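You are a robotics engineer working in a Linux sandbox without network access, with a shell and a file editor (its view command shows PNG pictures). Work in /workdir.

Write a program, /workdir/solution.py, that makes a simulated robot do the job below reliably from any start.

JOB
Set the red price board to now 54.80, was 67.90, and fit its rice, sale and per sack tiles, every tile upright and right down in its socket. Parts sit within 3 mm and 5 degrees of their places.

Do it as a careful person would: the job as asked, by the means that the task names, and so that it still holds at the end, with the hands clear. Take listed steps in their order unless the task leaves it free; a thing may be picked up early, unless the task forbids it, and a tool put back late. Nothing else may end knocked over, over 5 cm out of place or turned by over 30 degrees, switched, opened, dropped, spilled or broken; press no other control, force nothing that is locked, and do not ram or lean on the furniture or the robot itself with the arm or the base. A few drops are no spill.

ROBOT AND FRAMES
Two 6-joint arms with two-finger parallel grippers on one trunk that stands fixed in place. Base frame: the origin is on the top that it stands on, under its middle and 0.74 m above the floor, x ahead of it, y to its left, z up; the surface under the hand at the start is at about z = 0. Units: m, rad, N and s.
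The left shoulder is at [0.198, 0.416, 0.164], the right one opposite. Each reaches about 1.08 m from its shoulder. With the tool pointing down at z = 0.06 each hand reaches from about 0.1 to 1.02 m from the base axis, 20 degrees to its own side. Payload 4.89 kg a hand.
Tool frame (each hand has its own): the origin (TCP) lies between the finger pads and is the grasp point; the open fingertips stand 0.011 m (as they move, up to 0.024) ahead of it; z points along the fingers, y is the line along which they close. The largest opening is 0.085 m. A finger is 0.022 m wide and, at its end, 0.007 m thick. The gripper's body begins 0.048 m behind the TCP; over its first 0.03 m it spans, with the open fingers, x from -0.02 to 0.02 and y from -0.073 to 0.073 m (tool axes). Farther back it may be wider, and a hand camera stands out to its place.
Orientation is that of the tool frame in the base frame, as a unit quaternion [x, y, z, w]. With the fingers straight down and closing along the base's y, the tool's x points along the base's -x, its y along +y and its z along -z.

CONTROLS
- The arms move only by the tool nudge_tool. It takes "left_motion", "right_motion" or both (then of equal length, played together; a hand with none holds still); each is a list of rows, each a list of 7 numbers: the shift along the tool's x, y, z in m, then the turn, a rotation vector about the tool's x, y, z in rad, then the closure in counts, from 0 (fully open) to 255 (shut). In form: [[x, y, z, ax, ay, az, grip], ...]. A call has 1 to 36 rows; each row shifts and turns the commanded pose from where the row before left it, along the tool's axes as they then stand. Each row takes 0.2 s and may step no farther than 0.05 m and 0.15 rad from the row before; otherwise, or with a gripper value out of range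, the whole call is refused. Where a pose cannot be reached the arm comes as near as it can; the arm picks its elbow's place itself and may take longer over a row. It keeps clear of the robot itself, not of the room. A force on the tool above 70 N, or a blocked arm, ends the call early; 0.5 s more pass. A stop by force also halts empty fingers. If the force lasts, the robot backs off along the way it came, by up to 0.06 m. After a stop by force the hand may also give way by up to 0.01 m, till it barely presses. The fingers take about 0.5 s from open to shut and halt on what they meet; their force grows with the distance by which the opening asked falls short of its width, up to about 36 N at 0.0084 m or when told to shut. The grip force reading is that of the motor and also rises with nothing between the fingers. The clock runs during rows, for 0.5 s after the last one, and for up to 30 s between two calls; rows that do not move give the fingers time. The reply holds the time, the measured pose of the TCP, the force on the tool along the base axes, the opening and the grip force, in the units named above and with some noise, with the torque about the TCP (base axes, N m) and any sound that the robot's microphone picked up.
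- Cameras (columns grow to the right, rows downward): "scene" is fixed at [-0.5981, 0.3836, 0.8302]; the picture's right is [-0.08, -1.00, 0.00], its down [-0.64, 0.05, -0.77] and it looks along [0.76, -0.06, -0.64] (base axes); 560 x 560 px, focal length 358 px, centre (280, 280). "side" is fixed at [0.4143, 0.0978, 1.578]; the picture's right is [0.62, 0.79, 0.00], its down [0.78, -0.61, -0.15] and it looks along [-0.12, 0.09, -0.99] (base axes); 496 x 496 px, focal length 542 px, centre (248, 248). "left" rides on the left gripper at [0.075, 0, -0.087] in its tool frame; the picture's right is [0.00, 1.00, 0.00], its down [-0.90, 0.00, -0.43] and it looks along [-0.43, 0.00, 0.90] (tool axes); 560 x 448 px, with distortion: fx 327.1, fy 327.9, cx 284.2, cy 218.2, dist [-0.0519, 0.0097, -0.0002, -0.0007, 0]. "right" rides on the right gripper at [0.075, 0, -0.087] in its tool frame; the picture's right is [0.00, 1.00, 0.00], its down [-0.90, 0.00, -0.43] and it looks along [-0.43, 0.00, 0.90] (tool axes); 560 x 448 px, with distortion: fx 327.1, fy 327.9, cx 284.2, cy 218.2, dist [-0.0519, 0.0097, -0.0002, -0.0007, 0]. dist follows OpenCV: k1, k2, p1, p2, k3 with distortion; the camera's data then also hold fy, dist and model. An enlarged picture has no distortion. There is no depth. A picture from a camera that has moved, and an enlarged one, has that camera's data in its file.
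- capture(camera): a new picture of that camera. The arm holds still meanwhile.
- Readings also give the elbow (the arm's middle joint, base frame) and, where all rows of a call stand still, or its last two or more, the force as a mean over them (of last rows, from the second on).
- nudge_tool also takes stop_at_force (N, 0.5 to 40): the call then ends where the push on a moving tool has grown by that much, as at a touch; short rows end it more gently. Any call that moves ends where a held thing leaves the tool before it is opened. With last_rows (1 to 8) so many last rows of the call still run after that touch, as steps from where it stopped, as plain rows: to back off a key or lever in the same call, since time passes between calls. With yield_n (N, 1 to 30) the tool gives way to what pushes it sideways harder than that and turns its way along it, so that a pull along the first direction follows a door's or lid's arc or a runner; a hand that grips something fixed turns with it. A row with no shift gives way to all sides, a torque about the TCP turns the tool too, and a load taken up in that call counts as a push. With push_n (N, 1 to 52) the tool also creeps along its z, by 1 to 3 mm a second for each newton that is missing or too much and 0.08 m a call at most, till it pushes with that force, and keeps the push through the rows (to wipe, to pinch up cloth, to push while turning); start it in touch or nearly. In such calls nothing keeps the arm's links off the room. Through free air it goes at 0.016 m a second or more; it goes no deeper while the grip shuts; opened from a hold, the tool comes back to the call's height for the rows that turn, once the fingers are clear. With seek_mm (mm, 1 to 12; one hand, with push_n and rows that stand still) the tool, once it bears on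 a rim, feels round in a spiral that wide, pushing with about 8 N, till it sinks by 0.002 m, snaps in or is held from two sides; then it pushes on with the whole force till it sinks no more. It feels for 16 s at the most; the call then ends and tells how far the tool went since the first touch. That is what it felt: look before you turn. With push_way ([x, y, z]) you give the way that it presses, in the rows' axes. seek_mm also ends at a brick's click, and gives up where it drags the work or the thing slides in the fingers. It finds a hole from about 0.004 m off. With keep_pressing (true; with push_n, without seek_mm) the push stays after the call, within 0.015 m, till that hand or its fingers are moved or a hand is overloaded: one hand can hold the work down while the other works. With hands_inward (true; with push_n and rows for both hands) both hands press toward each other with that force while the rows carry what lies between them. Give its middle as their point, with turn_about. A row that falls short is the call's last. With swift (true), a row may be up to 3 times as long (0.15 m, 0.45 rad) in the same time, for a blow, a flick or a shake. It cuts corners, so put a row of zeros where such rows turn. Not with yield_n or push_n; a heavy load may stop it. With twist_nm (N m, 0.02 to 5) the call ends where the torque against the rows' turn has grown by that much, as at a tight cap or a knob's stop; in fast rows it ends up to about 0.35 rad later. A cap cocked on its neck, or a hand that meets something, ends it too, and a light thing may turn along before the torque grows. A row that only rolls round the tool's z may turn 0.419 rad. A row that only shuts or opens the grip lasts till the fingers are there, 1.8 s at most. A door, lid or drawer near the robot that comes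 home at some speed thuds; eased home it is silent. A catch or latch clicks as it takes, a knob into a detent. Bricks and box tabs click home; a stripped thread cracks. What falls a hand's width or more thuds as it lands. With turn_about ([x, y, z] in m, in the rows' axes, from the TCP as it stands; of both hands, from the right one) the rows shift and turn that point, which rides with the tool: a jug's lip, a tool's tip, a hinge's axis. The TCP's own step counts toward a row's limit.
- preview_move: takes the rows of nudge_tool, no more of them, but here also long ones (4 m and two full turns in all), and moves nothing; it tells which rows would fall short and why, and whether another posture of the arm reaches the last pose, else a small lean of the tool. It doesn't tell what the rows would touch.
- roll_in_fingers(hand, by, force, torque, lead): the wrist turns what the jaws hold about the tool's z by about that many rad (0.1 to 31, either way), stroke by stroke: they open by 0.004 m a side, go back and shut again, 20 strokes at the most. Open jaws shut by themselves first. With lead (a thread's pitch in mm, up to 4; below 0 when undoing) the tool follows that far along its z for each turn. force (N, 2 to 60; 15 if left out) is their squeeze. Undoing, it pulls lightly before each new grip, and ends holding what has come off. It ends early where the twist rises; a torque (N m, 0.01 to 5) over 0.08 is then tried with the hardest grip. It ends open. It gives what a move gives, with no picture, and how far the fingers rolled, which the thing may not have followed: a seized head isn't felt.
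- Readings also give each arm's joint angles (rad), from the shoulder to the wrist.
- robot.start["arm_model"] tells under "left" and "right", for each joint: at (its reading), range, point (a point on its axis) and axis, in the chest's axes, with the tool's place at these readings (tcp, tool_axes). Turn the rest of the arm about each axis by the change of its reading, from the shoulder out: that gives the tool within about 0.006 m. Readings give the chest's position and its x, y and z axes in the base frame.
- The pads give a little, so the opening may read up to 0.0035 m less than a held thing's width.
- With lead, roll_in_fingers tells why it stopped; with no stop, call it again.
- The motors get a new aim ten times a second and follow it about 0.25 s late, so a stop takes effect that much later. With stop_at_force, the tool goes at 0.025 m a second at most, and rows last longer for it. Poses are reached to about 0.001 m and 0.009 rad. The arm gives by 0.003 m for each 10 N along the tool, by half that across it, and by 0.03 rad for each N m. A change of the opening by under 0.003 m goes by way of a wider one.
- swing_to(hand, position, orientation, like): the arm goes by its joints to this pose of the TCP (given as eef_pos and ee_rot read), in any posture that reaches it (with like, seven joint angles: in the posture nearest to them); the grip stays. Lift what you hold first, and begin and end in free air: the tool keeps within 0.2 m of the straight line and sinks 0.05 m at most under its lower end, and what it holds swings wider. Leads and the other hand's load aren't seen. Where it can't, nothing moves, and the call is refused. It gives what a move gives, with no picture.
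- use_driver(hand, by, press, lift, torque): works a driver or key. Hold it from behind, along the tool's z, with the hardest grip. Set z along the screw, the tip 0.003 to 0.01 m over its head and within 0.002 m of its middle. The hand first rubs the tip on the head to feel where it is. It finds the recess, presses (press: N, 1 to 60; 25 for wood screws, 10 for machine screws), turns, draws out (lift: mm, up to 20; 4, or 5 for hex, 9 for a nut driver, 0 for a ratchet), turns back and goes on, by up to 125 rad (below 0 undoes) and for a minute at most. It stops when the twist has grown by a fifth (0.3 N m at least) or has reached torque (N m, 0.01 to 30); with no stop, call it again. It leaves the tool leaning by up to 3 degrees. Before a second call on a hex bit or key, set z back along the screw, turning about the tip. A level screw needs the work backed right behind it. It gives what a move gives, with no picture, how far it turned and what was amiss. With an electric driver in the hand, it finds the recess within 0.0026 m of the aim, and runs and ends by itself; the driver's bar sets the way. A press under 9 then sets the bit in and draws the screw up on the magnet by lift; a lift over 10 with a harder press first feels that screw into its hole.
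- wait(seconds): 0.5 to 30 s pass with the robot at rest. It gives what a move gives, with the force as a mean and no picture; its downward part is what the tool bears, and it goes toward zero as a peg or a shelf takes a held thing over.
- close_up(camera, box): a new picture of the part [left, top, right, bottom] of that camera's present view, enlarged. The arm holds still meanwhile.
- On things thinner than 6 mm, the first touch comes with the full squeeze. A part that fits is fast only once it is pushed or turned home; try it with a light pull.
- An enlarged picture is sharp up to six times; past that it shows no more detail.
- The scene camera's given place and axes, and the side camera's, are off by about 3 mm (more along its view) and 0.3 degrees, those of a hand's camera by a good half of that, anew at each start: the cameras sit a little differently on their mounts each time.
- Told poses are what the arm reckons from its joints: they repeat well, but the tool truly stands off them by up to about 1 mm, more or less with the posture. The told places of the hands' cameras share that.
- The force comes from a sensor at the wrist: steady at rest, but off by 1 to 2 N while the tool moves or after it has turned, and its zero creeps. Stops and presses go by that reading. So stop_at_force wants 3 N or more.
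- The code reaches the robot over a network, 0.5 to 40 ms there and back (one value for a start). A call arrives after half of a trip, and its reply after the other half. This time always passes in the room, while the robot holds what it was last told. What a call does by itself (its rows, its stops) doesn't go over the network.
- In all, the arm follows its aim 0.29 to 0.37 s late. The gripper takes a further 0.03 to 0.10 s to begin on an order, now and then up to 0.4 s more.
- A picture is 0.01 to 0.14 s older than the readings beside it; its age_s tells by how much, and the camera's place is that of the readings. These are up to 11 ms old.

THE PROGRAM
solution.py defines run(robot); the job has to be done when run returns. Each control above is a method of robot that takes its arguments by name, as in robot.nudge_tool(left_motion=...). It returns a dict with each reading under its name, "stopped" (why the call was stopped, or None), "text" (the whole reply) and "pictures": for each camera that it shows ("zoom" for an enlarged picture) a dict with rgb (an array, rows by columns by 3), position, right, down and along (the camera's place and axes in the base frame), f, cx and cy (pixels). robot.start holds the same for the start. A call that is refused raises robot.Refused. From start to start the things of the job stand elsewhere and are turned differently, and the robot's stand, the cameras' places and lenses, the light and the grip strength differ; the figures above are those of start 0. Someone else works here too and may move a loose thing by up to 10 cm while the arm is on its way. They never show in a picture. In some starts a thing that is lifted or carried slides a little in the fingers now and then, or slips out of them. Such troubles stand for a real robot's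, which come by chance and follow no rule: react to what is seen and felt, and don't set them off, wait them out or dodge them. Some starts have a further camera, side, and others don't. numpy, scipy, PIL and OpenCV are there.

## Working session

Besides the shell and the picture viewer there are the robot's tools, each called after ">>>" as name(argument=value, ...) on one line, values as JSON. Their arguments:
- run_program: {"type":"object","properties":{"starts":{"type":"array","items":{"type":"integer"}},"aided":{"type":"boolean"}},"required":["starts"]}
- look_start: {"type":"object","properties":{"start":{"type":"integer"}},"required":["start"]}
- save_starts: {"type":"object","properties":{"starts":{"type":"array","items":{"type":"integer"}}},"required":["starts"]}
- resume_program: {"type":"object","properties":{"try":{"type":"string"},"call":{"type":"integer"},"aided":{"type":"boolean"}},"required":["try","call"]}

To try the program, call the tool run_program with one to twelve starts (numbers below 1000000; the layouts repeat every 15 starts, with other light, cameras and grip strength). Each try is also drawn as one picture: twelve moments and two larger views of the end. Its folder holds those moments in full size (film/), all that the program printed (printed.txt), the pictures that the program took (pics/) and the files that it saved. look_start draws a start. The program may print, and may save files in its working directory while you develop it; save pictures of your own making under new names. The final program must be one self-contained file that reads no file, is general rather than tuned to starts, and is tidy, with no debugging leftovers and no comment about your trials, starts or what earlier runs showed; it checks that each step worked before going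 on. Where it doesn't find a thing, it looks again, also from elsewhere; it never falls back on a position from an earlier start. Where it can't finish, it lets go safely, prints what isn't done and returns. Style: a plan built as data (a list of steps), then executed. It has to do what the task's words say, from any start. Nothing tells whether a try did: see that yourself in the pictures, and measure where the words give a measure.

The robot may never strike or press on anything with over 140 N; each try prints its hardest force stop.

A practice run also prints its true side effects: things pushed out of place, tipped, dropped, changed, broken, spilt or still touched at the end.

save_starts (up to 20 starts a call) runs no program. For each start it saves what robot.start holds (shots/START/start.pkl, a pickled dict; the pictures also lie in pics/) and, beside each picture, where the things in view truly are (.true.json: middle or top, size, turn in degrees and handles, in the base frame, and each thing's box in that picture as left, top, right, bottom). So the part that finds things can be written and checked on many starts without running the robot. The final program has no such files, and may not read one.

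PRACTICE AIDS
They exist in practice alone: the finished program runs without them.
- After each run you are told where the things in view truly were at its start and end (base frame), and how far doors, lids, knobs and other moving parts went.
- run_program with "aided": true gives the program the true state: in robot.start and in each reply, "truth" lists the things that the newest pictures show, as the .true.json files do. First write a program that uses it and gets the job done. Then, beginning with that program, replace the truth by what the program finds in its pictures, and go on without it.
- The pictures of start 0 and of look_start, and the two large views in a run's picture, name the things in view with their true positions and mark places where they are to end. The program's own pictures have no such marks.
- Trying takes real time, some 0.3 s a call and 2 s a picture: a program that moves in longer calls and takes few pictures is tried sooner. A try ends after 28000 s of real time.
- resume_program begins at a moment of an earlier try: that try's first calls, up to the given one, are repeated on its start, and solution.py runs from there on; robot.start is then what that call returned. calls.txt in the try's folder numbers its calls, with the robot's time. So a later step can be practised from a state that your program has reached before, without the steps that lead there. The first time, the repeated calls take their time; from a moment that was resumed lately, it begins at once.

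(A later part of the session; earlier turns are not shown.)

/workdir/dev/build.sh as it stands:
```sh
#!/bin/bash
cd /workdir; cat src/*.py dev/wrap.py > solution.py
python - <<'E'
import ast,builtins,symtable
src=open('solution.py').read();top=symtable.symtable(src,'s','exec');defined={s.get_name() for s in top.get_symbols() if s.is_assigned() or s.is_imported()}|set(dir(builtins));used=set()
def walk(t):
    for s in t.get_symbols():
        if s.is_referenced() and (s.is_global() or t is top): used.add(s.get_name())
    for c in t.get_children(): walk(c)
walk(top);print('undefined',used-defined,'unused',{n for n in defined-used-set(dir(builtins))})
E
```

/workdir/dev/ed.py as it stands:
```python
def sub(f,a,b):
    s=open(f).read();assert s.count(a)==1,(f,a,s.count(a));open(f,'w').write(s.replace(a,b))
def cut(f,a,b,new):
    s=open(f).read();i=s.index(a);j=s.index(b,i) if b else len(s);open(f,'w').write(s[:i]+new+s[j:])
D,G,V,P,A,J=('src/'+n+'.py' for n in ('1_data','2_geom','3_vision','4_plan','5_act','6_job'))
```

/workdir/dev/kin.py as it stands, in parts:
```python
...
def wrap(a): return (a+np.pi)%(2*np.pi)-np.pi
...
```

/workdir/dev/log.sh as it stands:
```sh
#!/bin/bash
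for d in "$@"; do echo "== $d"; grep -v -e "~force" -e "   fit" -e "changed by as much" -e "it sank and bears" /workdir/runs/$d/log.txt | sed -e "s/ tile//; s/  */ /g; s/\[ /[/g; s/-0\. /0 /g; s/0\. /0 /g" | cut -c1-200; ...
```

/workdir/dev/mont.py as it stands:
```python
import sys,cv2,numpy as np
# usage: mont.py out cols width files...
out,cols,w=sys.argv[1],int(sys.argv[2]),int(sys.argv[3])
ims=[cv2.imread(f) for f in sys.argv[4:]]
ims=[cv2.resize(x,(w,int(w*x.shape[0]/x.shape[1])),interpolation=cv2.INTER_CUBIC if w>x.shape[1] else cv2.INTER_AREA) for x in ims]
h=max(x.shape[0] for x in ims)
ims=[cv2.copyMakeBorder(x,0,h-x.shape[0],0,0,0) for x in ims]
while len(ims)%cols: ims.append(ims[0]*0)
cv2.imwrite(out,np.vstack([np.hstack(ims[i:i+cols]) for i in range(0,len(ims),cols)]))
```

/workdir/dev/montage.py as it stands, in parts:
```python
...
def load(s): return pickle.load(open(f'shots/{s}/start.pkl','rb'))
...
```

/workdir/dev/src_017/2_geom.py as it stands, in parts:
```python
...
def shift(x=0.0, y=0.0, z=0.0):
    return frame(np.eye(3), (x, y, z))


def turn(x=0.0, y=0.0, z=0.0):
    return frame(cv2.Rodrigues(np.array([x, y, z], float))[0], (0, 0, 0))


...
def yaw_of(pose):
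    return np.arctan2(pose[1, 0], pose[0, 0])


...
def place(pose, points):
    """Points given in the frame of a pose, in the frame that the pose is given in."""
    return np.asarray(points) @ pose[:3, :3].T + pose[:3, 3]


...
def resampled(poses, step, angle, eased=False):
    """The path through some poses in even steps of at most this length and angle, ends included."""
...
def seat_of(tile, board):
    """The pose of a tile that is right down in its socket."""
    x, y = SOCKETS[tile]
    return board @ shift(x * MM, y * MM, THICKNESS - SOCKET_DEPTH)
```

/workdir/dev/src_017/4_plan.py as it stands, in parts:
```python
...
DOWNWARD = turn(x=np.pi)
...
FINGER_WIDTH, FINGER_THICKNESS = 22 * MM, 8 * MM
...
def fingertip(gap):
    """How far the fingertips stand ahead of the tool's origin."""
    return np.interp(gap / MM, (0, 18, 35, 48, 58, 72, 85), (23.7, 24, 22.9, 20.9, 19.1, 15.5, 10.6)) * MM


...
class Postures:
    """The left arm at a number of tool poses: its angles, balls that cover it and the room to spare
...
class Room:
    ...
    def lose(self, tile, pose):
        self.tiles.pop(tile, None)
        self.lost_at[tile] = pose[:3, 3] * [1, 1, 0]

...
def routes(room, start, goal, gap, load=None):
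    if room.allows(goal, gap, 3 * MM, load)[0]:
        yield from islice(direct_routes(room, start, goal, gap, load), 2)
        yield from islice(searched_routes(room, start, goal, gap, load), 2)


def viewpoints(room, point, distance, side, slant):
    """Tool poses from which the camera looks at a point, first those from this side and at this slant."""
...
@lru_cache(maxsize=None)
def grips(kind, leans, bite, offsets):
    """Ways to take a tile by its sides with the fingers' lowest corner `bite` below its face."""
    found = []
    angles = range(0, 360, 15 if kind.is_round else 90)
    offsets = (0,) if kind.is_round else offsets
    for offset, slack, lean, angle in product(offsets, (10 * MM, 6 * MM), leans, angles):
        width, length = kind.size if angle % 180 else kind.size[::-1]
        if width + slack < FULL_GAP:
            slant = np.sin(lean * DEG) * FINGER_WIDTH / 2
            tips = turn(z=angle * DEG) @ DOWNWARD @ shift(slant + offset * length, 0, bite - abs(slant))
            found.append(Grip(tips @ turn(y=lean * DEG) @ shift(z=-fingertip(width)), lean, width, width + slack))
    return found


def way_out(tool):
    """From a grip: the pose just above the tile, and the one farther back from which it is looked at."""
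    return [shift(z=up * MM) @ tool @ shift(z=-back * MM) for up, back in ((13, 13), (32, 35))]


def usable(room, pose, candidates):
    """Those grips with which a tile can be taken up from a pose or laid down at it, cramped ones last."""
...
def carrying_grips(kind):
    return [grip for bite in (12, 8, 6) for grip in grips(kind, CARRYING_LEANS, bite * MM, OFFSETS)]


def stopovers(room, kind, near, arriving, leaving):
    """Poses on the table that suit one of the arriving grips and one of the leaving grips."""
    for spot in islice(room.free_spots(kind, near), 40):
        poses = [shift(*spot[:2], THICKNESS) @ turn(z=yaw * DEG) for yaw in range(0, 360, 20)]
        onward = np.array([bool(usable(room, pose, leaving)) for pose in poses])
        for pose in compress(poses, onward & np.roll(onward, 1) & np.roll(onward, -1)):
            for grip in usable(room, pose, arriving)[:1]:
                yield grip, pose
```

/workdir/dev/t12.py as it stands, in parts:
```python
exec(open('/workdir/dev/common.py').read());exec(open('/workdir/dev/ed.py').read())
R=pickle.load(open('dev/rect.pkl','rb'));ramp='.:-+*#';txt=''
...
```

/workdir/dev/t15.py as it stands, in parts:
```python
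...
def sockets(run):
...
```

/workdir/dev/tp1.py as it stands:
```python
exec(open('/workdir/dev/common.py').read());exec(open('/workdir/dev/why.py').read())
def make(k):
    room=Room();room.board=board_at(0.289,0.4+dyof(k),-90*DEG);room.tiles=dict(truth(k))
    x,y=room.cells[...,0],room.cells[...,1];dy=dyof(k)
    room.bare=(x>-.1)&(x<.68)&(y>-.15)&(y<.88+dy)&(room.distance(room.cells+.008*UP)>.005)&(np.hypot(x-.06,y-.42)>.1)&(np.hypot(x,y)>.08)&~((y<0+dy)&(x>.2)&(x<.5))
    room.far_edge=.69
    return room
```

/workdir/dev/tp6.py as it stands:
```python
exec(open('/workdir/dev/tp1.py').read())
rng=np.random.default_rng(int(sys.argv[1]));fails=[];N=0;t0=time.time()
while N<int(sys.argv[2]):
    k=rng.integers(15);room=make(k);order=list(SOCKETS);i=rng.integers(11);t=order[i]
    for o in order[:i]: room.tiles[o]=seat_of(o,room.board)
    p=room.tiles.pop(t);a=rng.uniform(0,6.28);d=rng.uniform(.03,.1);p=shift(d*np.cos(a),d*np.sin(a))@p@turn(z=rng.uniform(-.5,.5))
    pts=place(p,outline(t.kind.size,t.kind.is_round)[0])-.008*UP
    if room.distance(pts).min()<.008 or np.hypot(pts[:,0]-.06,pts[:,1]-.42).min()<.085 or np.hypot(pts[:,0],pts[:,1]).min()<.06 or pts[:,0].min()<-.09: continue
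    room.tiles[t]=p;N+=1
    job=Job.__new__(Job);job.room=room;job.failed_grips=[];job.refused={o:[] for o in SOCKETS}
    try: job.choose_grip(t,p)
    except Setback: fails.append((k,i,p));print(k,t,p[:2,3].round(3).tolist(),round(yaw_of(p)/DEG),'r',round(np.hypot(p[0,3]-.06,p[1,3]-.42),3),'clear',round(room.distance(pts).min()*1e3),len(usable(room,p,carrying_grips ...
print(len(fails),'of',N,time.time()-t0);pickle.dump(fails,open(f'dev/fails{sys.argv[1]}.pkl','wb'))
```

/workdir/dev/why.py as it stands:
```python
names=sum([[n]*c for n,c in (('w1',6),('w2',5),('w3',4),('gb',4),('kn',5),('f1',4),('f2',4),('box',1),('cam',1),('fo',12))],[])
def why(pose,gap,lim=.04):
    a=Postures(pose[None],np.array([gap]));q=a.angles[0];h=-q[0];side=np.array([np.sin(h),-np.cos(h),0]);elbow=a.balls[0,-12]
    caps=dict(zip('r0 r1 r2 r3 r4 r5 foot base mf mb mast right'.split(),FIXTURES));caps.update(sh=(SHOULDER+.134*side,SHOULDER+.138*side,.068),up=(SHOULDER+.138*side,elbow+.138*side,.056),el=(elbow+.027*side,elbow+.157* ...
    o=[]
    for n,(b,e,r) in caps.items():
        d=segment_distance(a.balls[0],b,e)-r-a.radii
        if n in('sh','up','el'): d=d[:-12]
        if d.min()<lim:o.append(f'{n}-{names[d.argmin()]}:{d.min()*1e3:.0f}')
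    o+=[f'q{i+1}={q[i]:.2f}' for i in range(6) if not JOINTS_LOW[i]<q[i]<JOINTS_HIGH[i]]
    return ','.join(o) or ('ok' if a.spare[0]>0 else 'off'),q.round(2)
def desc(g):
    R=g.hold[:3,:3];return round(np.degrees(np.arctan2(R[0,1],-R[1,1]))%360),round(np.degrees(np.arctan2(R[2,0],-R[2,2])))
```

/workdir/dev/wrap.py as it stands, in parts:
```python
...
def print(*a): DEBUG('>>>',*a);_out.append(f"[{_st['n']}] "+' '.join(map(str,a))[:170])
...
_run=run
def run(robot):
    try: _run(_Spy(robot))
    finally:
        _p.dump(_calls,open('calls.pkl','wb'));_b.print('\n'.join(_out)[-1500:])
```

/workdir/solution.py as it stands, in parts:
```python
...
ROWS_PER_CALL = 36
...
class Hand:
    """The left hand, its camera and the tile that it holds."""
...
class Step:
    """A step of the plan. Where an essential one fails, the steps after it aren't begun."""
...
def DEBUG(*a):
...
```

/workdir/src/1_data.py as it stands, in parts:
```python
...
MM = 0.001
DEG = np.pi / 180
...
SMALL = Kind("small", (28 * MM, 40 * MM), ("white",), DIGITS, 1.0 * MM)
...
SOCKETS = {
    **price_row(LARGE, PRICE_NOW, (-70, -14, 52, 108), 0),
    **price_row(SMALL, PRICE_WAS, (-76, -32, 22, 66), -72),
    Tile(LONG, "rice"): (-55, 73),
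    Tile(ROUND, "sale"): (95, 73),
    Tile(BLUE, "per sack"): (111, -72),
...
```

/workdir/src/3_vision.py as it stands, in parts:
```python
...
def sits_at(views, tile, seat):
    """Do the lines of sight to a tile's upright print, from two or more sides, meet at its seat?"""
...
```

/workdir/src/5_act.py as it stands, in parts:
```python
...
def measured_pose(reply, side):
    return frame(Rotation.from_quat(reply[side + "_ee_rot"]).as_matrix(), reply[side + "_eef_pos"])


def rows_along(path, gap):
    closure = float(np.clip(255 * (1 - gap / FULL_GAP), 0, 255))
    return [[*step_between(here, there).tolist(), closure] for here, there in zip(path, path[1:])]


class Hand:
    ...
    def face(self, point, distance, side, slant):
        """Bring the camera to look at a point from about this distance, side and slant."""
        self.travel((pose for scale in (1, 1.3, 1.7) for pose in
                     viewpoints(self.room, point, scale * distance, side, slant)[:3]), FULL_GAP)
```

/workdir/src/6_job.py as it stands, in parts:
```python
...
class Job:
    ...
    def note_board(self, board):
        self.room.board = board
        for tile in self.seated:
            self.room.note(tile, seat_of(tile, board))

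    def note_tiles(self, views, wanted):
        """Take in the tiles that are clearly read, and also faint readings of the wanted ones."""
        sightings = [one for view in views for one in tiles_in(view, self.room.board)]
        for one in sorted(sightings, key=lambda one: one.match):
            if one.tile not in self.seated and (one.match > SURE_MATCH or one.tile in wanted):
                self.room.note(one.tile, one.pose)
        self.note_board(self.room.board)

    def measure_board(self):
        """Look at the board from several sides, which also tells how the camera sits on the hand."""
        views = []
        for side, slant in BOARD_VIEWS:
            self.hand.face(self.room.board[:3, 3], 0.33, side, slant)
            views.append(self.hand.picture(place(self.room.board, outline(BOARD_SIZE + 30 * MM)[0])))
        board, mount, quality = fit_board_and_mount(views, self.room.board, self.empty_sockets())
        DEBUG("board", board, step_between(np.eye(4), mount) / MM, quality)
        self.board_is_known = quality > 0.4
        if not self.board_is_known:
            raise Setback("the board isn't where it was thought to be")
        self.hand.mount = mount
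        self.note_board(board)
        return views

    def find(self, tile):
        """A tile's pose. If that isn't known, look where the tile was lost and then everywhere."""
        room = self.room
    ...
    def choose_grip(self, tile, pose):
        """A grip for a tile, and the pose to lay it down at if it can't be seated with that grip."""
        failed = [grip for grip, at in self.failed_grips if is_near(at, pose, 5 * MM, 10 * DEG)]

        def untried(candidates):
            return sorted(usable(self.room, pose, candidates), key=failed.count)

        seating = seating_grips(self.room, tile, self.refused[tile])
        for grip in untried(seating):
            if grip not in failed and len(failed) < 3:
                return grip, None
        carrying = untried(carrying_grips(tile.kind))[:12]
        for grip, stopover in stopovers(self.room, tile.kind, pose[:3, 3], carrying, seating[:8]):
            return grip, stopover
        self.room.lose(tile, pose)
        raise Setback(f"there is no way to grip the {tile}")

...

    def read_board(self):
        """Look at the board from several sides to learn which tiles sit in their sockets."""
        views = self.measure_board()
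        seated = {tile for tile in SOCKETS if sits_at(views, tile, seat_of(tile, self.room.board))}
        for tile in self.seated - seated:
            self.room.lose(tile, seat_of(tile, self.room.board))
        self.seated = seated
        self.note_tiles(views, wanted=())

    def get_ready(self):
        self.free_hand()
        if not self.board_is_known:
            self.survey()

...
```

View /workdir/view/a.png

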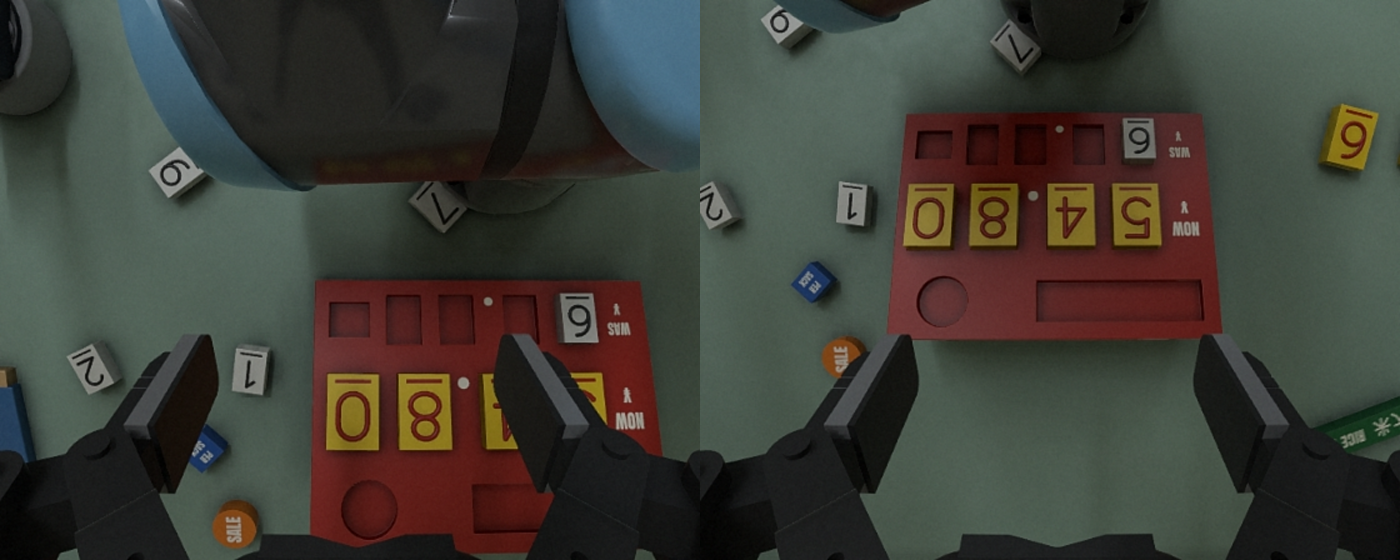

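```bash
cd /workdir && sed -i 's/min()<.008 or/min()<.002 or/; s/min()<.085 or/min()<.074 or/' dev/tp6.py && export OMP_NUM_THREADS=1 OPENBLAS_NUM_THREADS=1 && (timeout 550 python dev/tp6.py 1 500 > /tmp/f1 & timeout 550 python dev/tp6.py 2 500 > /tmp/f2; wait); cat /tmp/f1 /tmp/f2; grep -h -B3 -A3 "didn't close\|no longer where" runs/01[3-7]*/log.txt | grep -E "examine|search|>>>" | sed 's/  */ /g' | cut -c1-110 | head -30
```

```text
1 small '0' tile [0.051, 0.323] 126 r 0.098 clear 117 0
9 small '7' tile [0.169, 0.367] 39 r 0.121 clear 4 0
4 small '7' tile [0.064, 0.328] 75 r 0.092 clear 53 0
1 small '7' tile [0.074, 0.323] -50 r 0.098 clear 41 0
2 small '7' tile [0.046, 0.323] 140 r 0.098 clear 77 0
5 of 500 192.04007649421692
0 small '0' tile [0.167, 0.325] -62 r 0.143 clear 5 0
4 small '7' tile [0.003, 0.333] 78 r 0.104 clear 113 0
0 small '0' tile [0.041, 0.321] -60 r 0.101 clear 127 0
3 of 500 179.73804473876953
[30 49s] examine large '5' tile @[306.5 720.9 16. ]/149/0 [ 1.2 2.8 0. 0. 0. -0. ]
[36 59s] >>> Trying to fit the large '5' tile: the fingers didn't close on the large '5' tile
[40 68s] search large '5' tile @[301.2 667.7 16. ]/153/0
[373 582s] examine round 'sale' tile @[466. 296.7 16. ]/143/0 [0.3 0.5 0. 0. 0. 0.2]
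[379 591s] >>> Trying to fit the round 'sale' tile: the fingers didn't close on the round 'sale' tile
[382 594s] search round 'sale' tile @[467.9 375.7 16. ]/149/0
[120 178s] examine small '6' tile @[366.8 313.6 16. ]/-89/0 [-0.4 0. -0. -0. -0. 0.4]
[126 187s] >>> Trying to fit the small '6' tile: the fingers didn't close on the small '6' tile
[129 191s] search small '6' tile @[344.6 241.8 16. ]/-89/0
[50 74s] examine large '4' tile @[330.9 630.1 16. ]/-62/0 [-1.5 0.6 0. -0. 0. -0.3]
[56 83s] >>> Trying to fit the large '4' tile: the fingers didn't close on the large '4' tile
[59 85s] search large '4' tile @[426.1 625.7 16. ]/-58/0
[219 350s] examine round 'sale' tile @[452.7 375.3 16. ]/116/0 [ 1.9 -1. 0. 0. -0. 0. ]
[225 359s] >>> Trying to fit the round 'sale' tile: the fingers didn't close on the round 'sale' tile
[228 365s] search round 'sale' tile @[515.5 324.9 16. ]/113/0
[57 81s] >>> Trying to fit the large '4' tile: the large '4' tile is no longer where it was
[60 85s] search large '4' tile @[298.2 703.2 16. ]/-28/0
```

```bash
cd /workdir && cat > dev/tp7.py <<'E'
exec(open('/workdir/dev/tp1.py').read())
F=[(1,5,shift(.1285,.3617,.016)@turn(z=-43*DEG))]+sum([pickle.load(open(f'dev/fails{i}.pkl','rb')) for i in (1,2)],[])
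for k,i,p in F:
    room=make(k);order=list(SOCKETS);t=order[i]
    for o in order[:i]: room.tiles[o]=seat_of(o,room.board)
    room.tiles[t]=p;print(k,t,p[:2,3],round(yaw_of(p)/DEG))
    for off in (.4,.5,.6,.7):
        G=[g for b in (13.5,12,9) for g in grips(t.kind,tuple(range(-75,76,5)),b*MM,(-off,off))]
        u=usable(room,p,G);sp=Postures(p@np.array([g.hold for g in G]),np.array([g.opening for g in G])).spare
        g=G[sp.argmax()]
        print('   ',off,len(u),sorted({desc(g) for g in u})[:8],'best',desc(g),round(sp.max()*1e3,1),why(p@g.hold,g.opening,.025)[0])
E
python dev/tp7.py
```

```text
1 small '7' tile [0.13 0.36] -43
    0.4 0 [] best (180, 75) -3.0 off
    0.5 0 [] best (180, 75) -0.9 off
    0.6 0 [] best (180, 75) 1.4 ok
    0.7 6 [(180, 40), (180, 45), (180, 50)] best (180, 75) 3.6 ok
1 small '0' tile [0.05 0.32] 126
    0.4 0 [] best (0, 75) -2.4 off
    0.5 0 [] best (0, 75) -1.0 off
    0.6 0 [] best (0, 75) 0.5 ok
    0.7 1 [(0, 65)] best (0, 75) 2.1 ok
9 small '7' tile [0.17 0.37] 39
    0.4 0 [] best (90, 75) 22.6 ok
    0.5 0 [] best (90, 75) 25.9 ok
    0.6 0 [] best (90, 75) 29.2 ok
    0.7 0 [] best (90, 75) 32.6 ok
4 small '7' tile [0.06 0.33] 75
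    0.4 0 [] best (0, 65) -6.1 mb-w3:22,mast-w3:21
    0.5 0 [] best (0, 65) -4.0 mb-w3:19,mast-w3:18
    0.6 0 [] best (0, 60) -2.0 off
    0.7 0 [] best (180, -60) 0.2 mast-w3:24
1 small '7' tile [0.07 0.32] -50
    0.4 0 [] best (180, 75) -5.1 off
    0.5 0 [] best (180, 75) -3.2 off
    0.6 0 [] best (180, 75) -1.2 off
    0.7 0 [] best (180, 75) 0.8 ok
2 small '7' tile [0.05 0.32] 140
    0.4 0 [] best (270, 75) -2.7 off
    0.5 0 [] best (270, 75) 0.3 ok
    0.6 28 [(90, -50), (90, -45), (90, -40), (270, 40), (270, 45), (270, 50), (270, 55), (270, 60)] best (270, 75) 3.5 ok
    0.7 78 [(90, -50), (90, -45), (90, -40), (90, -35), (90, -30), (270, 30), (270, 35), (270, 40)] best (270, 75) 6.7 ok
0 small '0' tile [0.17 0.32] -62
    0.4 0 [] best (180, 75) 35.3 ok
    0.5 2 [(0, -30), (180, 30)] best (180, 75) 37.8 ok
    0.6 2 [(0, -30), (180, 30)] best (180, 75) 40.4 ok
    0.7 8 [(0, -35), (0, -30), (180, 30), (180, 35)] best (180, 75) 43.0 ok
4 small '7' tile [0.   0.33] 78
    0.4 0 [] best (0, 60) 0.7 ok
    0.5 24 [(0, 40), (0, 45), (0, 50), (180, -50), (180, -45), (180, -40)] best (0, 60) 3.1 ok
    0.6 54 [(0, 35), (0, 40), (0, 45), (0, 50), (180, -50), (180, -45), (180, -40), (180, -35)] best (180, -60) 5.5 ok
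    0.7 58 [(0, 35), (0, 40), (0, 45), (0, 50), (180, -50), (180, -45), (180, -40), (180, -35)] best (0, 55) 7.7 ok
0 small '0' tile [0.04 0.32] -60
    0.4 0 [] best (180, 75) 1.2 ok
    0.5 14 [(0, -50), (0, -45), (180, 50), (180, 55), (180, 60), (180, 65)] best (180, 75) 3.5 ok
    0.6 41 [(0, -50), (0, -45), (0, -40), (0, -35), (180, 50), (180, 55), (180, 60), (180, 65)] best (180, 75) 5.8 ok
    0.7 58 [(0, -50), (0, -45), (0, -40), (0, -35), (90, 50), (90, 55), (90, 60), (90, 65)] best (180, 75) 7.8 ok
```

```bash
cd /workdir && python - <<'E'
exec(open('dev/ed.py').read())
sub(P,'''def grips(kind, leans, bite, offsets):
    """Ways to take a tile by its sides with the fingers' lowest corner `bite` below its face."""''','''def grips(kind, leans, bite, offsets, overhang=0.0):
    """Ways to take a tile by its sides with the fingers' lowest corner `bite` below its face."""''')
sub(P,'''            slant = np.sin(lean * DEG) * FINGER_WIDTH / 2
            tips = turn(z=angle * DEG) @ DOWNWARD @ shift(slant + offset * length, 0, bite - abs(slant))
''','''            slant = np.sin(lean * DEG) * FINGER_WIDTH / 2
            along = slant + offset * length + overhang
            tips = turn(z=angle * DEG) @ DOWNWARD @ shift(along, 0, bite - abs(slant))
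''')
E
cat > /tmp/q.py <<'E'
exec(open('/workdir/dev/tp1.py').read())
for lean in (30,45,-45,54):
  for off in (0,.5):
    g=grips(SMALL,(lean,),13.5*MM,(off,))[0];t=fingertip(g.width)
    print(lean,off,g.width,place(g.hold,[[-.011,0,t],[0,0,t],[.011,0,t]])[:,[0,2]].ravel()*1e3)
E
python /tmp/q.py
```

```text
30 0 0.04 [ -4.03 -13.5    5.5   -8.    15.03  -2.5 ]
30 0.5 0.04 [  9.97 -13.5   19.5   -8.    29.03  -2.5 ]
45 0 0.04 [ -0.   -13.5    7.78  -5.72  15.56   2.06]
45 0.5 0.04 [ 14.   -13.5   21.78  -5.72  29.56   2.06]
-45 0 0.04 [-15.56   2.06  -7.78  -5.72   0.   -13.5 ]
-45 0.5 0.04 [ -1.56   2.06   6.22  -5.72  14.   -13.5 ]
54 0 0.04 [  2.43 -13.5    8.9   -4.6   15.36   4.3 ]
54 0.5 0.04 [ 16.43 -13.5   22.9   -4.6   29.36   4.3 ]
```

```bash
cd /workdir && python - <<'E'
exec(open('dev/ed.py').read())
sub(P,'''def stopovers(room''','''def pinches(kind):
    """Grips on no more than an upper corner of a tile's sides, for a tile that lies hard by something."""
    return [grip for overhang, lean in product((0, 2.5, 5, 7.5), (30, -30, 38, -38, 45, -45))
            for grip in grips(kind, (lean,), 13.5 * MM, (-np.sign(lean) / 2,), -np.sign(lean) * overhang * MM)]


def stopovers(room''')
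sub(J,'''        carrying = untried(carrying_grips(tile.kind))[:12]''','''        carrying = (untried(carrying_grips(tile.kind)) or untried(pinches(tile.kind)))[:12]''')
E
cat > dev/tp8.py <<'E'
exec(open('/workdir/dev/tp1.py').read())
F=[(1,5,shift(.1285,.3617,.016)@turn(z=-43*DEG))]+sum([pickle.load(open(f'dev/fails{i}.pkl','rb')) for i in (1,2)],[])
for k,i,p in F:
    room=make(k);order=list(SOCKETS);t=order[i]
    for o in order[:i]: room.tiles[o]=seat_of(o,room.board)
    room.tiles[t]=p;u=usable(room,p,pinches(t.kind));print(k,t,p[:2,3],round(yaw_of(p)/DEG),[(desc(g),round(Postures((p@g.hold)[None],g.opening).spare[0]*1e3,1)) for g in u[:4]])
    if u:
        g=u[0];st=viewpoints(room,room.board[:3,3],.36,np.pi,0)[0];print('   route',len(list(islice(routes(room,st,way_out(p@g.hold)[1],g.opening),1))))
E
python dev/tp8.py; dev/build.sh
```

```text
1 small '7' tile [0.13 0.36] -43 [((180, 45), np.float64(3.4)), ((180, 38), np.float64(3.3)), ((180, 45), np.float64(2.9)), ((180, 38), np.float64(2.9))]
   route 1
1 small '0' tile [0.05 0.32] 126 []
9 small '7' tile [0.17 0.37] 39 []
4 small '7' tile [0.06 0.33] 75 [((0, 45), np.float64(1.3)), ((180, -45), np.float64(1.3)), ((0, 45), np.float64(1.1)), ((180, -45), np.float64(1.1))]
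   route 1
1 small '7' tile [0.07 0.32] -50 []
2 small '7' tile [0.05 0.32] 140 [((270, 38), np.float64(5.0)), ((90, -38), np.float64(5.0)), ((270, 45), np.float64(5.0)), ((90, -45), np.float64(5.0))]
   route 1
0 small '0' tile [0.17 0.32] -62 []
4 small '7' tile [0.   0.33] 78 [((180, -30), np.float64(6.6)), ((180, -30), np.float64(6.7)), ((0, 38), np.float64(6.6)), ((0, 38), np.float64(6.6))]
   route 1
0 small '0' tile [0.04 0.32] -60 [((0, -38), np.float64(6.7)), ((0, -38), np.float64(7.1)), ((0, -45), np.float64(6.8)), ((0, -45), np.float64(7.9))]
   route 1
undefined set() unused {'_tb'}
```

>>> run_program(starts=[136])

```text
start 136: the program ran to its end; ended at 516 s after 305 calls; force stops 0; side effects: none; picture: runs/021_start136/film.png
truly, at the start (base frame, m): large five tile middle [0.425, 0.63, 0.009], turned -64.0 degrees; large four tile middle [0.33, 0.632, 0.009], turned -62.0 degrees; large eight tile middle [0.229, 0.6, 0.009], turned 141.0 degrees; large zero tile middle [0.311, 0.795, 0.009], turned 177.0 degrees; small six tile middle [0.232, 0.144, 0.009], turned -81.0 degrees; small seven tile middle [0.14, 0.295, 0.009], turned -50.0 degrees; small nine tile middle [0.1, 0.145, 0.009], turned -145.0 degrees; small zero tile middle [0.049, 0.239, 0.009], turned 143.0 degrees; rice name tile middle [0.525, 0.732, 0.008], turned -70.0 degrees; per sack tile middle [0.354, 0.152, 0.008], turned -44.0 degrees; round sale tile middle [0.434, 0.178, 0.008], turned -180.0 degrees; long tongue middle [0.37, -0.045, 0.006], turned -90.0 degrees; small two tile middle [0.275, 0.055, 0.009], turned -65.0 degrees; short tongue middle [0.365, -0.13, 0.006], turned -90.0 degrees; large three tile middle [0.21, 0.78, 0.009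], turned -100.0 degrees; small one tile middle [0.275, 0.2, 0.009], turned -98.0 degrees
truly, at the end (base frame, m): large five tile middle [0.289, 0.47, 0.061], turned -90.0 degrees; large four tile middle [0.289, 0.414, 0.061], turned -90.0 degrees; large eight tile middle [0.289, 0.348, 0.061], turned -90.0 degrees; large zero tile middle [0.289, 0.292, 0.061], turned -90.0 degrees; small six tile middle [0.221, 0.476, 0.036], turned -90.0 degrees; small seven tile middle [0.221, 0.432, 0.036], turned -90.0 degrees; small nine tile middle [0.221, 0.378, 0.036], turned -90.0 degrees; small zero tile middle [0.221, 0.334, 0.036], turned -90.0 degrees; rice name tile middle [0.358, 0.455, 0.085], turned -90.0 degrees; per sack tile middle [0.221, 0.289, 0.035], turned -90.0 degrees; round sale tile middle [0.358, 0.305, 0.085], turned -90.0 degrees; large three tile middle [0.21, 0.78, 0.009], turned -100.0 degrees; large six tile middle [0.21, 0.695, 0.009], turned -102.0 degrees
[230] Trying to fit the long 'rice' tile: the long 'rice' tile slipped out of the fingers
[305] The board reads now 54.80, was 67.90, and all its tiles are in.
```

```bash
cd /workdir && python dev/sum.py 021; dev/log.sh 021_start136 | awk -F'[[ ]' '($2>=124 && $2<=150)' | head; grep -n "" runs/020_start136/calls.txt | sed -n 131,139p;  grep -n "" runs/021_start136/calls.txt | sed -n 131,139p; python - <<'E'
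import pickle
c=pickle.load(open('/workdir/runs/020_start136/calls.pkl','rb'))
for k in range(132,140):
    r=c[k-1][2];print(k,c[k-1][0],r.get('left_eef_pos'),r.get('left_contact_force'),r.get('left_finger_gap'),r.get('stopped'),r.get('left_joint angles'))
E
```

```text
== 021_start136
[230 389s] ~ nudge_tool stopped in row 12 (left hand): the held thing left the tool; the commanded pose is now the measured one [0.4, 0.2, -0.2] ['heard: thud']
[230 389s] >>> Trying to fit the long 'rice': the long 'rice' slipped out of the fingers
[233 393s] search long 'rice' @[479.9 499.5 16. ]/-87/0
[305 516s] >>> The board reads now 54.80, was 67.90, and all itss are in.
pecks [1, 1, 1, 1, 1, 1, 1, 1, 1, 1, 1] share 0.68 fit [0.97, 0.98, 0.98] sits 3 0.4
[125 210s] touched @[219.6 474.6 43. ]/-90/20 [0 0.3 4. 0 0 0.1]
[127 215s] lowered @[219.6 474.6 43. ]/-90/20 [-0.2 0.1 -0.7 -0.5 0.1 0.2]
[131 220s] released @[219.6 474.6 42.8]/-90/20 [-0.2 -0.5 -0.7 -0.8 0.3 -0.2]
[131 220s] grip small '7' G(180,40,5) True
[135 224s] examine small '7' @[140.6 293.8 16. ]/-50/0 [0.6 -0.5 0 0 0 -0.1]
[145 244s] laid @[132.5 207.5 16. ]/-160/0 [0.2 0.2 -0.3 0.1 0.2 -0.3]
[148 248s] grip small '7' G(270,48,5) False
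131:131 220.4 s preview_move
132:132 223.4 s nudge_tool
133:133 223.5 s close_up
134:134 223.7 s preview_move
135:135 225.5 s nudge_tool
136:136 227.9 s nudge_tool
137:137 229.4 s nudge_tool
138:138 230.8 s nudge_tool
139:139 232.6 s nudge_tool
131:131 219.7 s close_up
132:132 220.3 s preview_move
133:133 223.3 s nudge_tool
134:134 224.3 s nudge_tool
135:135 224.4 s close_up
136:136 224.6 s preview_move
137:137 226.4 s nudge_tool
138:138 228.9 s nudge_tool
139:139 230.3 s nudge_tool
132 nudge_tool [0.1595, 0.2709, 0.0864] [2.4, 0.7, -0.1] 0.0496 None [0.524, -0.18, 0.0, 2.436, 1.593, 1.798, -0.281]
133 close_up None None None None None
134 preview_move None None None None None
135 nudge_tool [0.151, 0.2814, 0.0509] [2.2, 0.4, 0.4] 0.0496 None [0.506, -0.129, 0.0, 2.522, 1.733, 1.808, -0.293]
136 nudge_tool [0.1449, 0.2882, 0.0273] [-0.6, -0.1, -0.4] 0.0496 None [0.496, -0.079, 0.0, 2.576, 1.84, 1.813, -0.302]
137 nudge_tool [0.1448, 0.2883, 0.0282] [-0.4, 0.4, -0.8] 0.0276 None [0.496, -0.082, 0.0, 2.576, 1.836, 1.813, -0.302]
138 nudge_tool [0.1448, 0.2883, 0.0282] [-0.2, 0.3, -1.3] 0.0496 None [0.496, -0.082, 0.0, 2.576, 1.836, 1.813, -0.302]
139 nudge_tool [0.1592, 0.2705, 0.0863] [-0.2, 0.3, -1.2] 0.0496 None [0.524, -0.182, 0.0, 2.438, 1.593, 1.796, -0.279]
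```

```bash
cd /workdir && python - <<'E'
exec(open('dev/ed.py').read())
sub(J,'''        """Look at the board from several sides, which also tells how the camera sits on the hand."""''','''        """Look at the board from several sides. That tells its pose, how the camera sits on the hand and
        which tiles sit in their sockets."""''')
sub(J,'''        self.hand.mount = mount
        self.note_board(board)
        return views''','''        self.hand.mount = mount
        for tile in self.seated:
            self.room.lose(tile, seat_of(tile, board))
        self.seated = {tile for tile in SOCKETS if sits_at(views, tile, seat_of(tile, board))}
        self.note_board(board)
        return views''')
cut(J,'    def read_board(self):','    def get_ready','''    def read_board(self):
        self.note_tiles(self.measure_board(), wanted=())

''')
s=open('dev/wrap.py').read()
s=s.replace("def run(robot):\n","""def run(robot):
    if robot.start['time']>1:
        p=measured_pose(robot.start,'left');r=robot.nudge_tool(left_motion=rows_along(resampled([p,shift(.03,0,.1)@p@shift(z=-.06)],.03,.1),robot.start['left_finger_gap']))
        robot.start.update(r);robot.start['pictures']=robot.capture(camera='left')['pictures']
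""")
open('dev/wrap.py','w').write(s)
E
dev/build.sh
```

```text
undefined set() unused {'_tb'}
```

>>> resume_program(try="020_start136", call=139)

```text
start 136: the program ran to its end; ended at 591 s after 225 calls; force stops 0; side effects: none; picture: runs/022_start136/film.png
truly, at the start (base frame, m): large five tile middle [0.425, 0.63, 0.009], turned -64.0 degrees; large four tile middle [0.33, 0.632, 0.009], turned -62.0 degrees; large eight tile middle [0.229, 0.6, 0.009], turned 141.0 degrees; large zero tile middle [0.311, 0.795, 0.009], turned 177.0 degrees; small six tile middle [0.232, 0.144, 0.009], turned -81.0 degrees; small seven tile middle [0.14, 0.295, 0.009], turned -50.0 degrees; small nine tile middle [0.1, 0.145, 0.009], turned -145.0 degrees; small zero tile middle [0.049, 0.239, 0.009], turned 143.0 degrees; rice name tile middle [0.525, 0.732, 0.008], turned -70.0 degrees; per sack tile middle [0.354, 0.152, 0.008], turned -44.0 degrees; round sale tile middle [0.434, 0.178, 0.008], turned -180.0 degrees; long tongue middle [0.37, -0.045, 0.006], turned -90.0 degrees; small two tile middle [0.275, 0.055, 0.009], turned -65.0 degrees; short tongue middle [0.365, -0.13, 0.006], turned -90.0 degrees; large three tile middle [0.21, 0.78, 0.009], turned -100.0 degrees; small one tile middle [0.275, 0.2, 0.009], turned -98.0 degrees
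truly, at the end (base frame, m): large five tile middle [0.289, 0.47, 0.061], turned -90.0 degrees; large four tile middle [0.289, 0.414, 0.061], turned -90.0 degrees; large eight tile middle [0.289, 0.348, 0.061], turned -90.0 degrees; large zero tile middle [0.289, 0.292, 0.061], turned -90.0 degrees; small six tile middle [0.221, 0.476, 0.036], turned -90.0 degrees; small seven tile middle [0.221, 0.432, 0.036], turned -90.0 degrees; small nine tile middle [0.221, 0.378, 0.036], turned -90.0 degrees; small zero tile middle [0.221, 0.334, 0.036], turned -90.0 degrees; rice name tile middle [0.358, 0.455, 0.085], turned -90.0 degrees; per sack tile middle [0.221, 0.289, 0.035], turned -90.0 degrees; round sale tile middle [0.358, 0.305, 0.085], turned -90.0 degrees; large three tile middle [0.21, 0.78, 0.009], turned -100.0 degrees; large six tile middle [0.21, 0.695, 0.009], turned -102.0 degrees
[40] Trying to fit the small '7' tile: the fingers didn't close on the small '7' tile
[54] Trying to fit the small '7' tile: the arm fell short
[55] Trying to fit the small '7' tile: the small '7' tile slipped out of the fingers
[223] The board reads now 54.80, was 67.90, and all its tiles are in.
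```

```bash
cd /workdir && dev/log.sh 022_start136 | grep -v sits | awk -F'[[ ]' '($2>=28 && $2<=85)'; python - <<'E'
import pickle
c=pickle.load(open('/workdir/runs/022_start136/calls.pkl','rb'))
for k in list(range(35,41))+list(range(49,56)):
    r=c[k-1][2];print(k,c[k-1][0],r.get('left_eef_pos'),r.get('left_contact_force'),r.get('left_finger_gap'),r.get('left_gripper_force'),r['text'].split('\n')[-1][:200] if 'chest' not in r['text'].split('\n')[-1] else '')
E
python dev/mont.py view/a.png 2 600 $(ls runs/022_start136/pics/*zoom.png | sed -n '5,8p')
```

```text
[31 270s] board @[290.4 398.3 58. ]/-90/20 [-0.5 -0.5 -3.2 -2.5 0.7 -1. ] 0.56
[31 270s] survey 0.69 15
[31 270s] grip small '7' G(180,45,3) True
[34 281s] examine small '7' @[128.2 361.7 16. ]/-43/0 [0.3 0.4 0 0 0 -0.1]
[38 287s] gap -11.60
[40 290s] >>> Trying to fit the small '7': the fingers didn't close on the small '7' tile
[43 293s] search small '7' None
[46 296s] search small '7' @[128.2 361.6 16. ]/-43/0
[46 296s] grip small '7' G(180,45,3) True
[49 300s] examine small '7' @[128.2 361.6 16. ]/-43/0 [0.2 0.4 0 0 0 0.1]
[54 308s] >>> Trying to fit the small '7': the arm fell short
[55 309s] ~ nudge_tool stopped in row 5 (left hand): the held thing left the tool; the commanded pose is now the measured one [-0.3, 0.2, 0.4] []
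[55 309s] >>> Trying to fit the small '7': the small '7' tile slipped out of the fingers
[59 313s] search small '7' @[162.2 310.2 16. ]/-30/0
[59 313s] grip small '7' G(180,30,3) True
[62 317s] examine small '7' @[162.2 310.2 16. ]/-30/0 [0 0 0 0 0 -0.2]
[72 336s] laid @[132.5 237.5 16. ]/-140/0 [1.9 0.5 -0.1 0.1 0.3 0.1]
[74 340s] grip small '7' G(270,48,5) False
[77 344s] examine small '7' @[132.5 237.5 16. ]/-140/0 [1. 2.3 0 0 0 0.2]
35 preview_move None None None None every row is in reach
36 nudge_tool [0.1569, 0.3358, 0.0486] [-0.9, 0.5, -0.3] 0.0464 0.0 
37 nudge_tool [0.1547, 0.3373, 0.0423] [1.0, -0.6, 0.3] 0.0464 0.0 
38 nudge_tool [0.1551, 0.3384, 0.0423] [0.2, -0.8, -0.6] 0.0284 0.0 
39 nudge_tool [0.1551, 0.3384, 0.0422] [0.3, -1.3, -0.3] 0.0464 0.0 
40 nudge_tool [0.1687, 0.3245, 0.0826] [-0.2, -0.4, -0.9] 0.0464 0.1 
49 close_up None None None None 1.95 times; it has an f, cx and cy of its own
50 preview_move None None None None every row is in reach
51 nudge_tool [0.1571, 0.3354, 0.048] [0.2, -0.7, -0.6] 0.0464 0.1 
52 nudge_tool [0.15, 0.3423, 0.0256] [-0.5, 0.4, 1.0] 0.0464 0.0 
53 nudge_tool [0.15, 0.3423, 0.0257] [-0.5, 0.6, 0.2] 0.04 40.1 
54 nudge_tool [0.1538, 0.338, 0.0392] [-0.3, 0.8, -0.8] 0.04 39.9 
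55 nudge_tool [0.1652, 0.3286, 0.0737] [-0.3, 0.2, 0.4] 0.0284 0.0 stopped in row 5 (left hand): the held thing left the tool; the commanded pose is now the measured one
```

View /workdir/view/a.png

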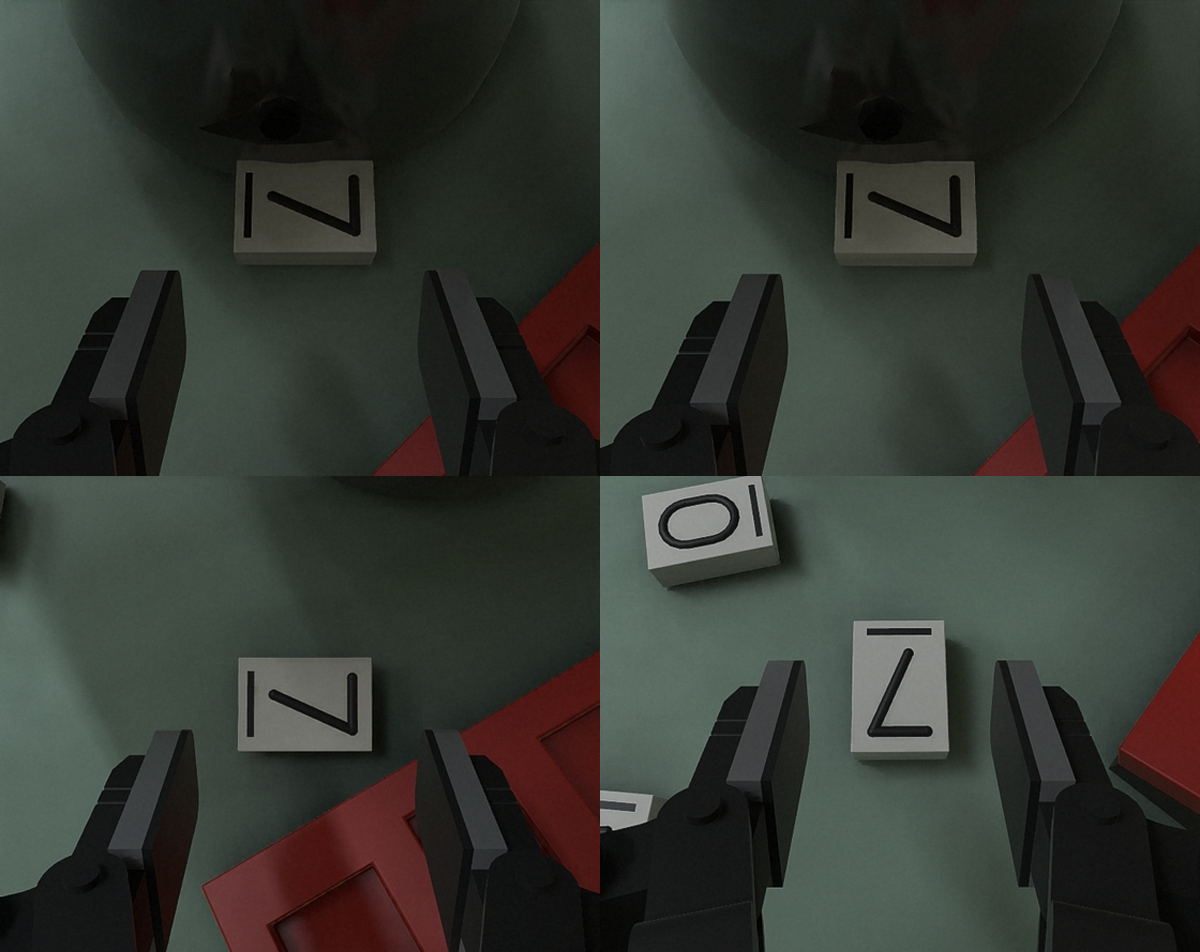

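```bash
cd /workdir && cat > dev/drop.py <<'E'

# ---- drop injection (practice only) ----
_rng=np.random.default_rng();_dropped=set();_follow=Hand.follow
def _dropping(self,path,**o):
    t=self.tile
    if t and not o and t not in _dropped and len(path)>10 and norm((path[0]-path[-1])[:3,3])>.09:
        _dropped.add(t);k=int(_rng.integers(3,min(len(path)-4,ROWS_PER_CALL-8)))
        rows=rows_along(path[:k+4],self.asked_gap);op=rows_along(path[:2],self.grip.width+3*MM)[0][6];cl=rows[0][6]
        for r in rows[k:]: r[6]=op
        rows+=[[0]*6+[op]]*2+[[0]*6+[cl]]*3
        r=self.robot.nudge_tool(left_motion=rows);self.aim=self.pose=measured_pose(r,'left')
        DEBUG('>>> DROP',t,path[k+1]@inv(self.hold));_out.append(f'DROP {t.mark}')
        return _follow(self,[self.aim]*2)
    return _follow(self,path,**o)
Hand.follow=_dropping
ROUNDS=1
PLAN=[Step(s.aim,s.action,s.arguments,min(s.tries,4),s.essential) for s in PLAN]
E
dev/build.sh; cat dev/drop.py >> solution.py
```

```text
undefined set() unused {'_tb'}
```

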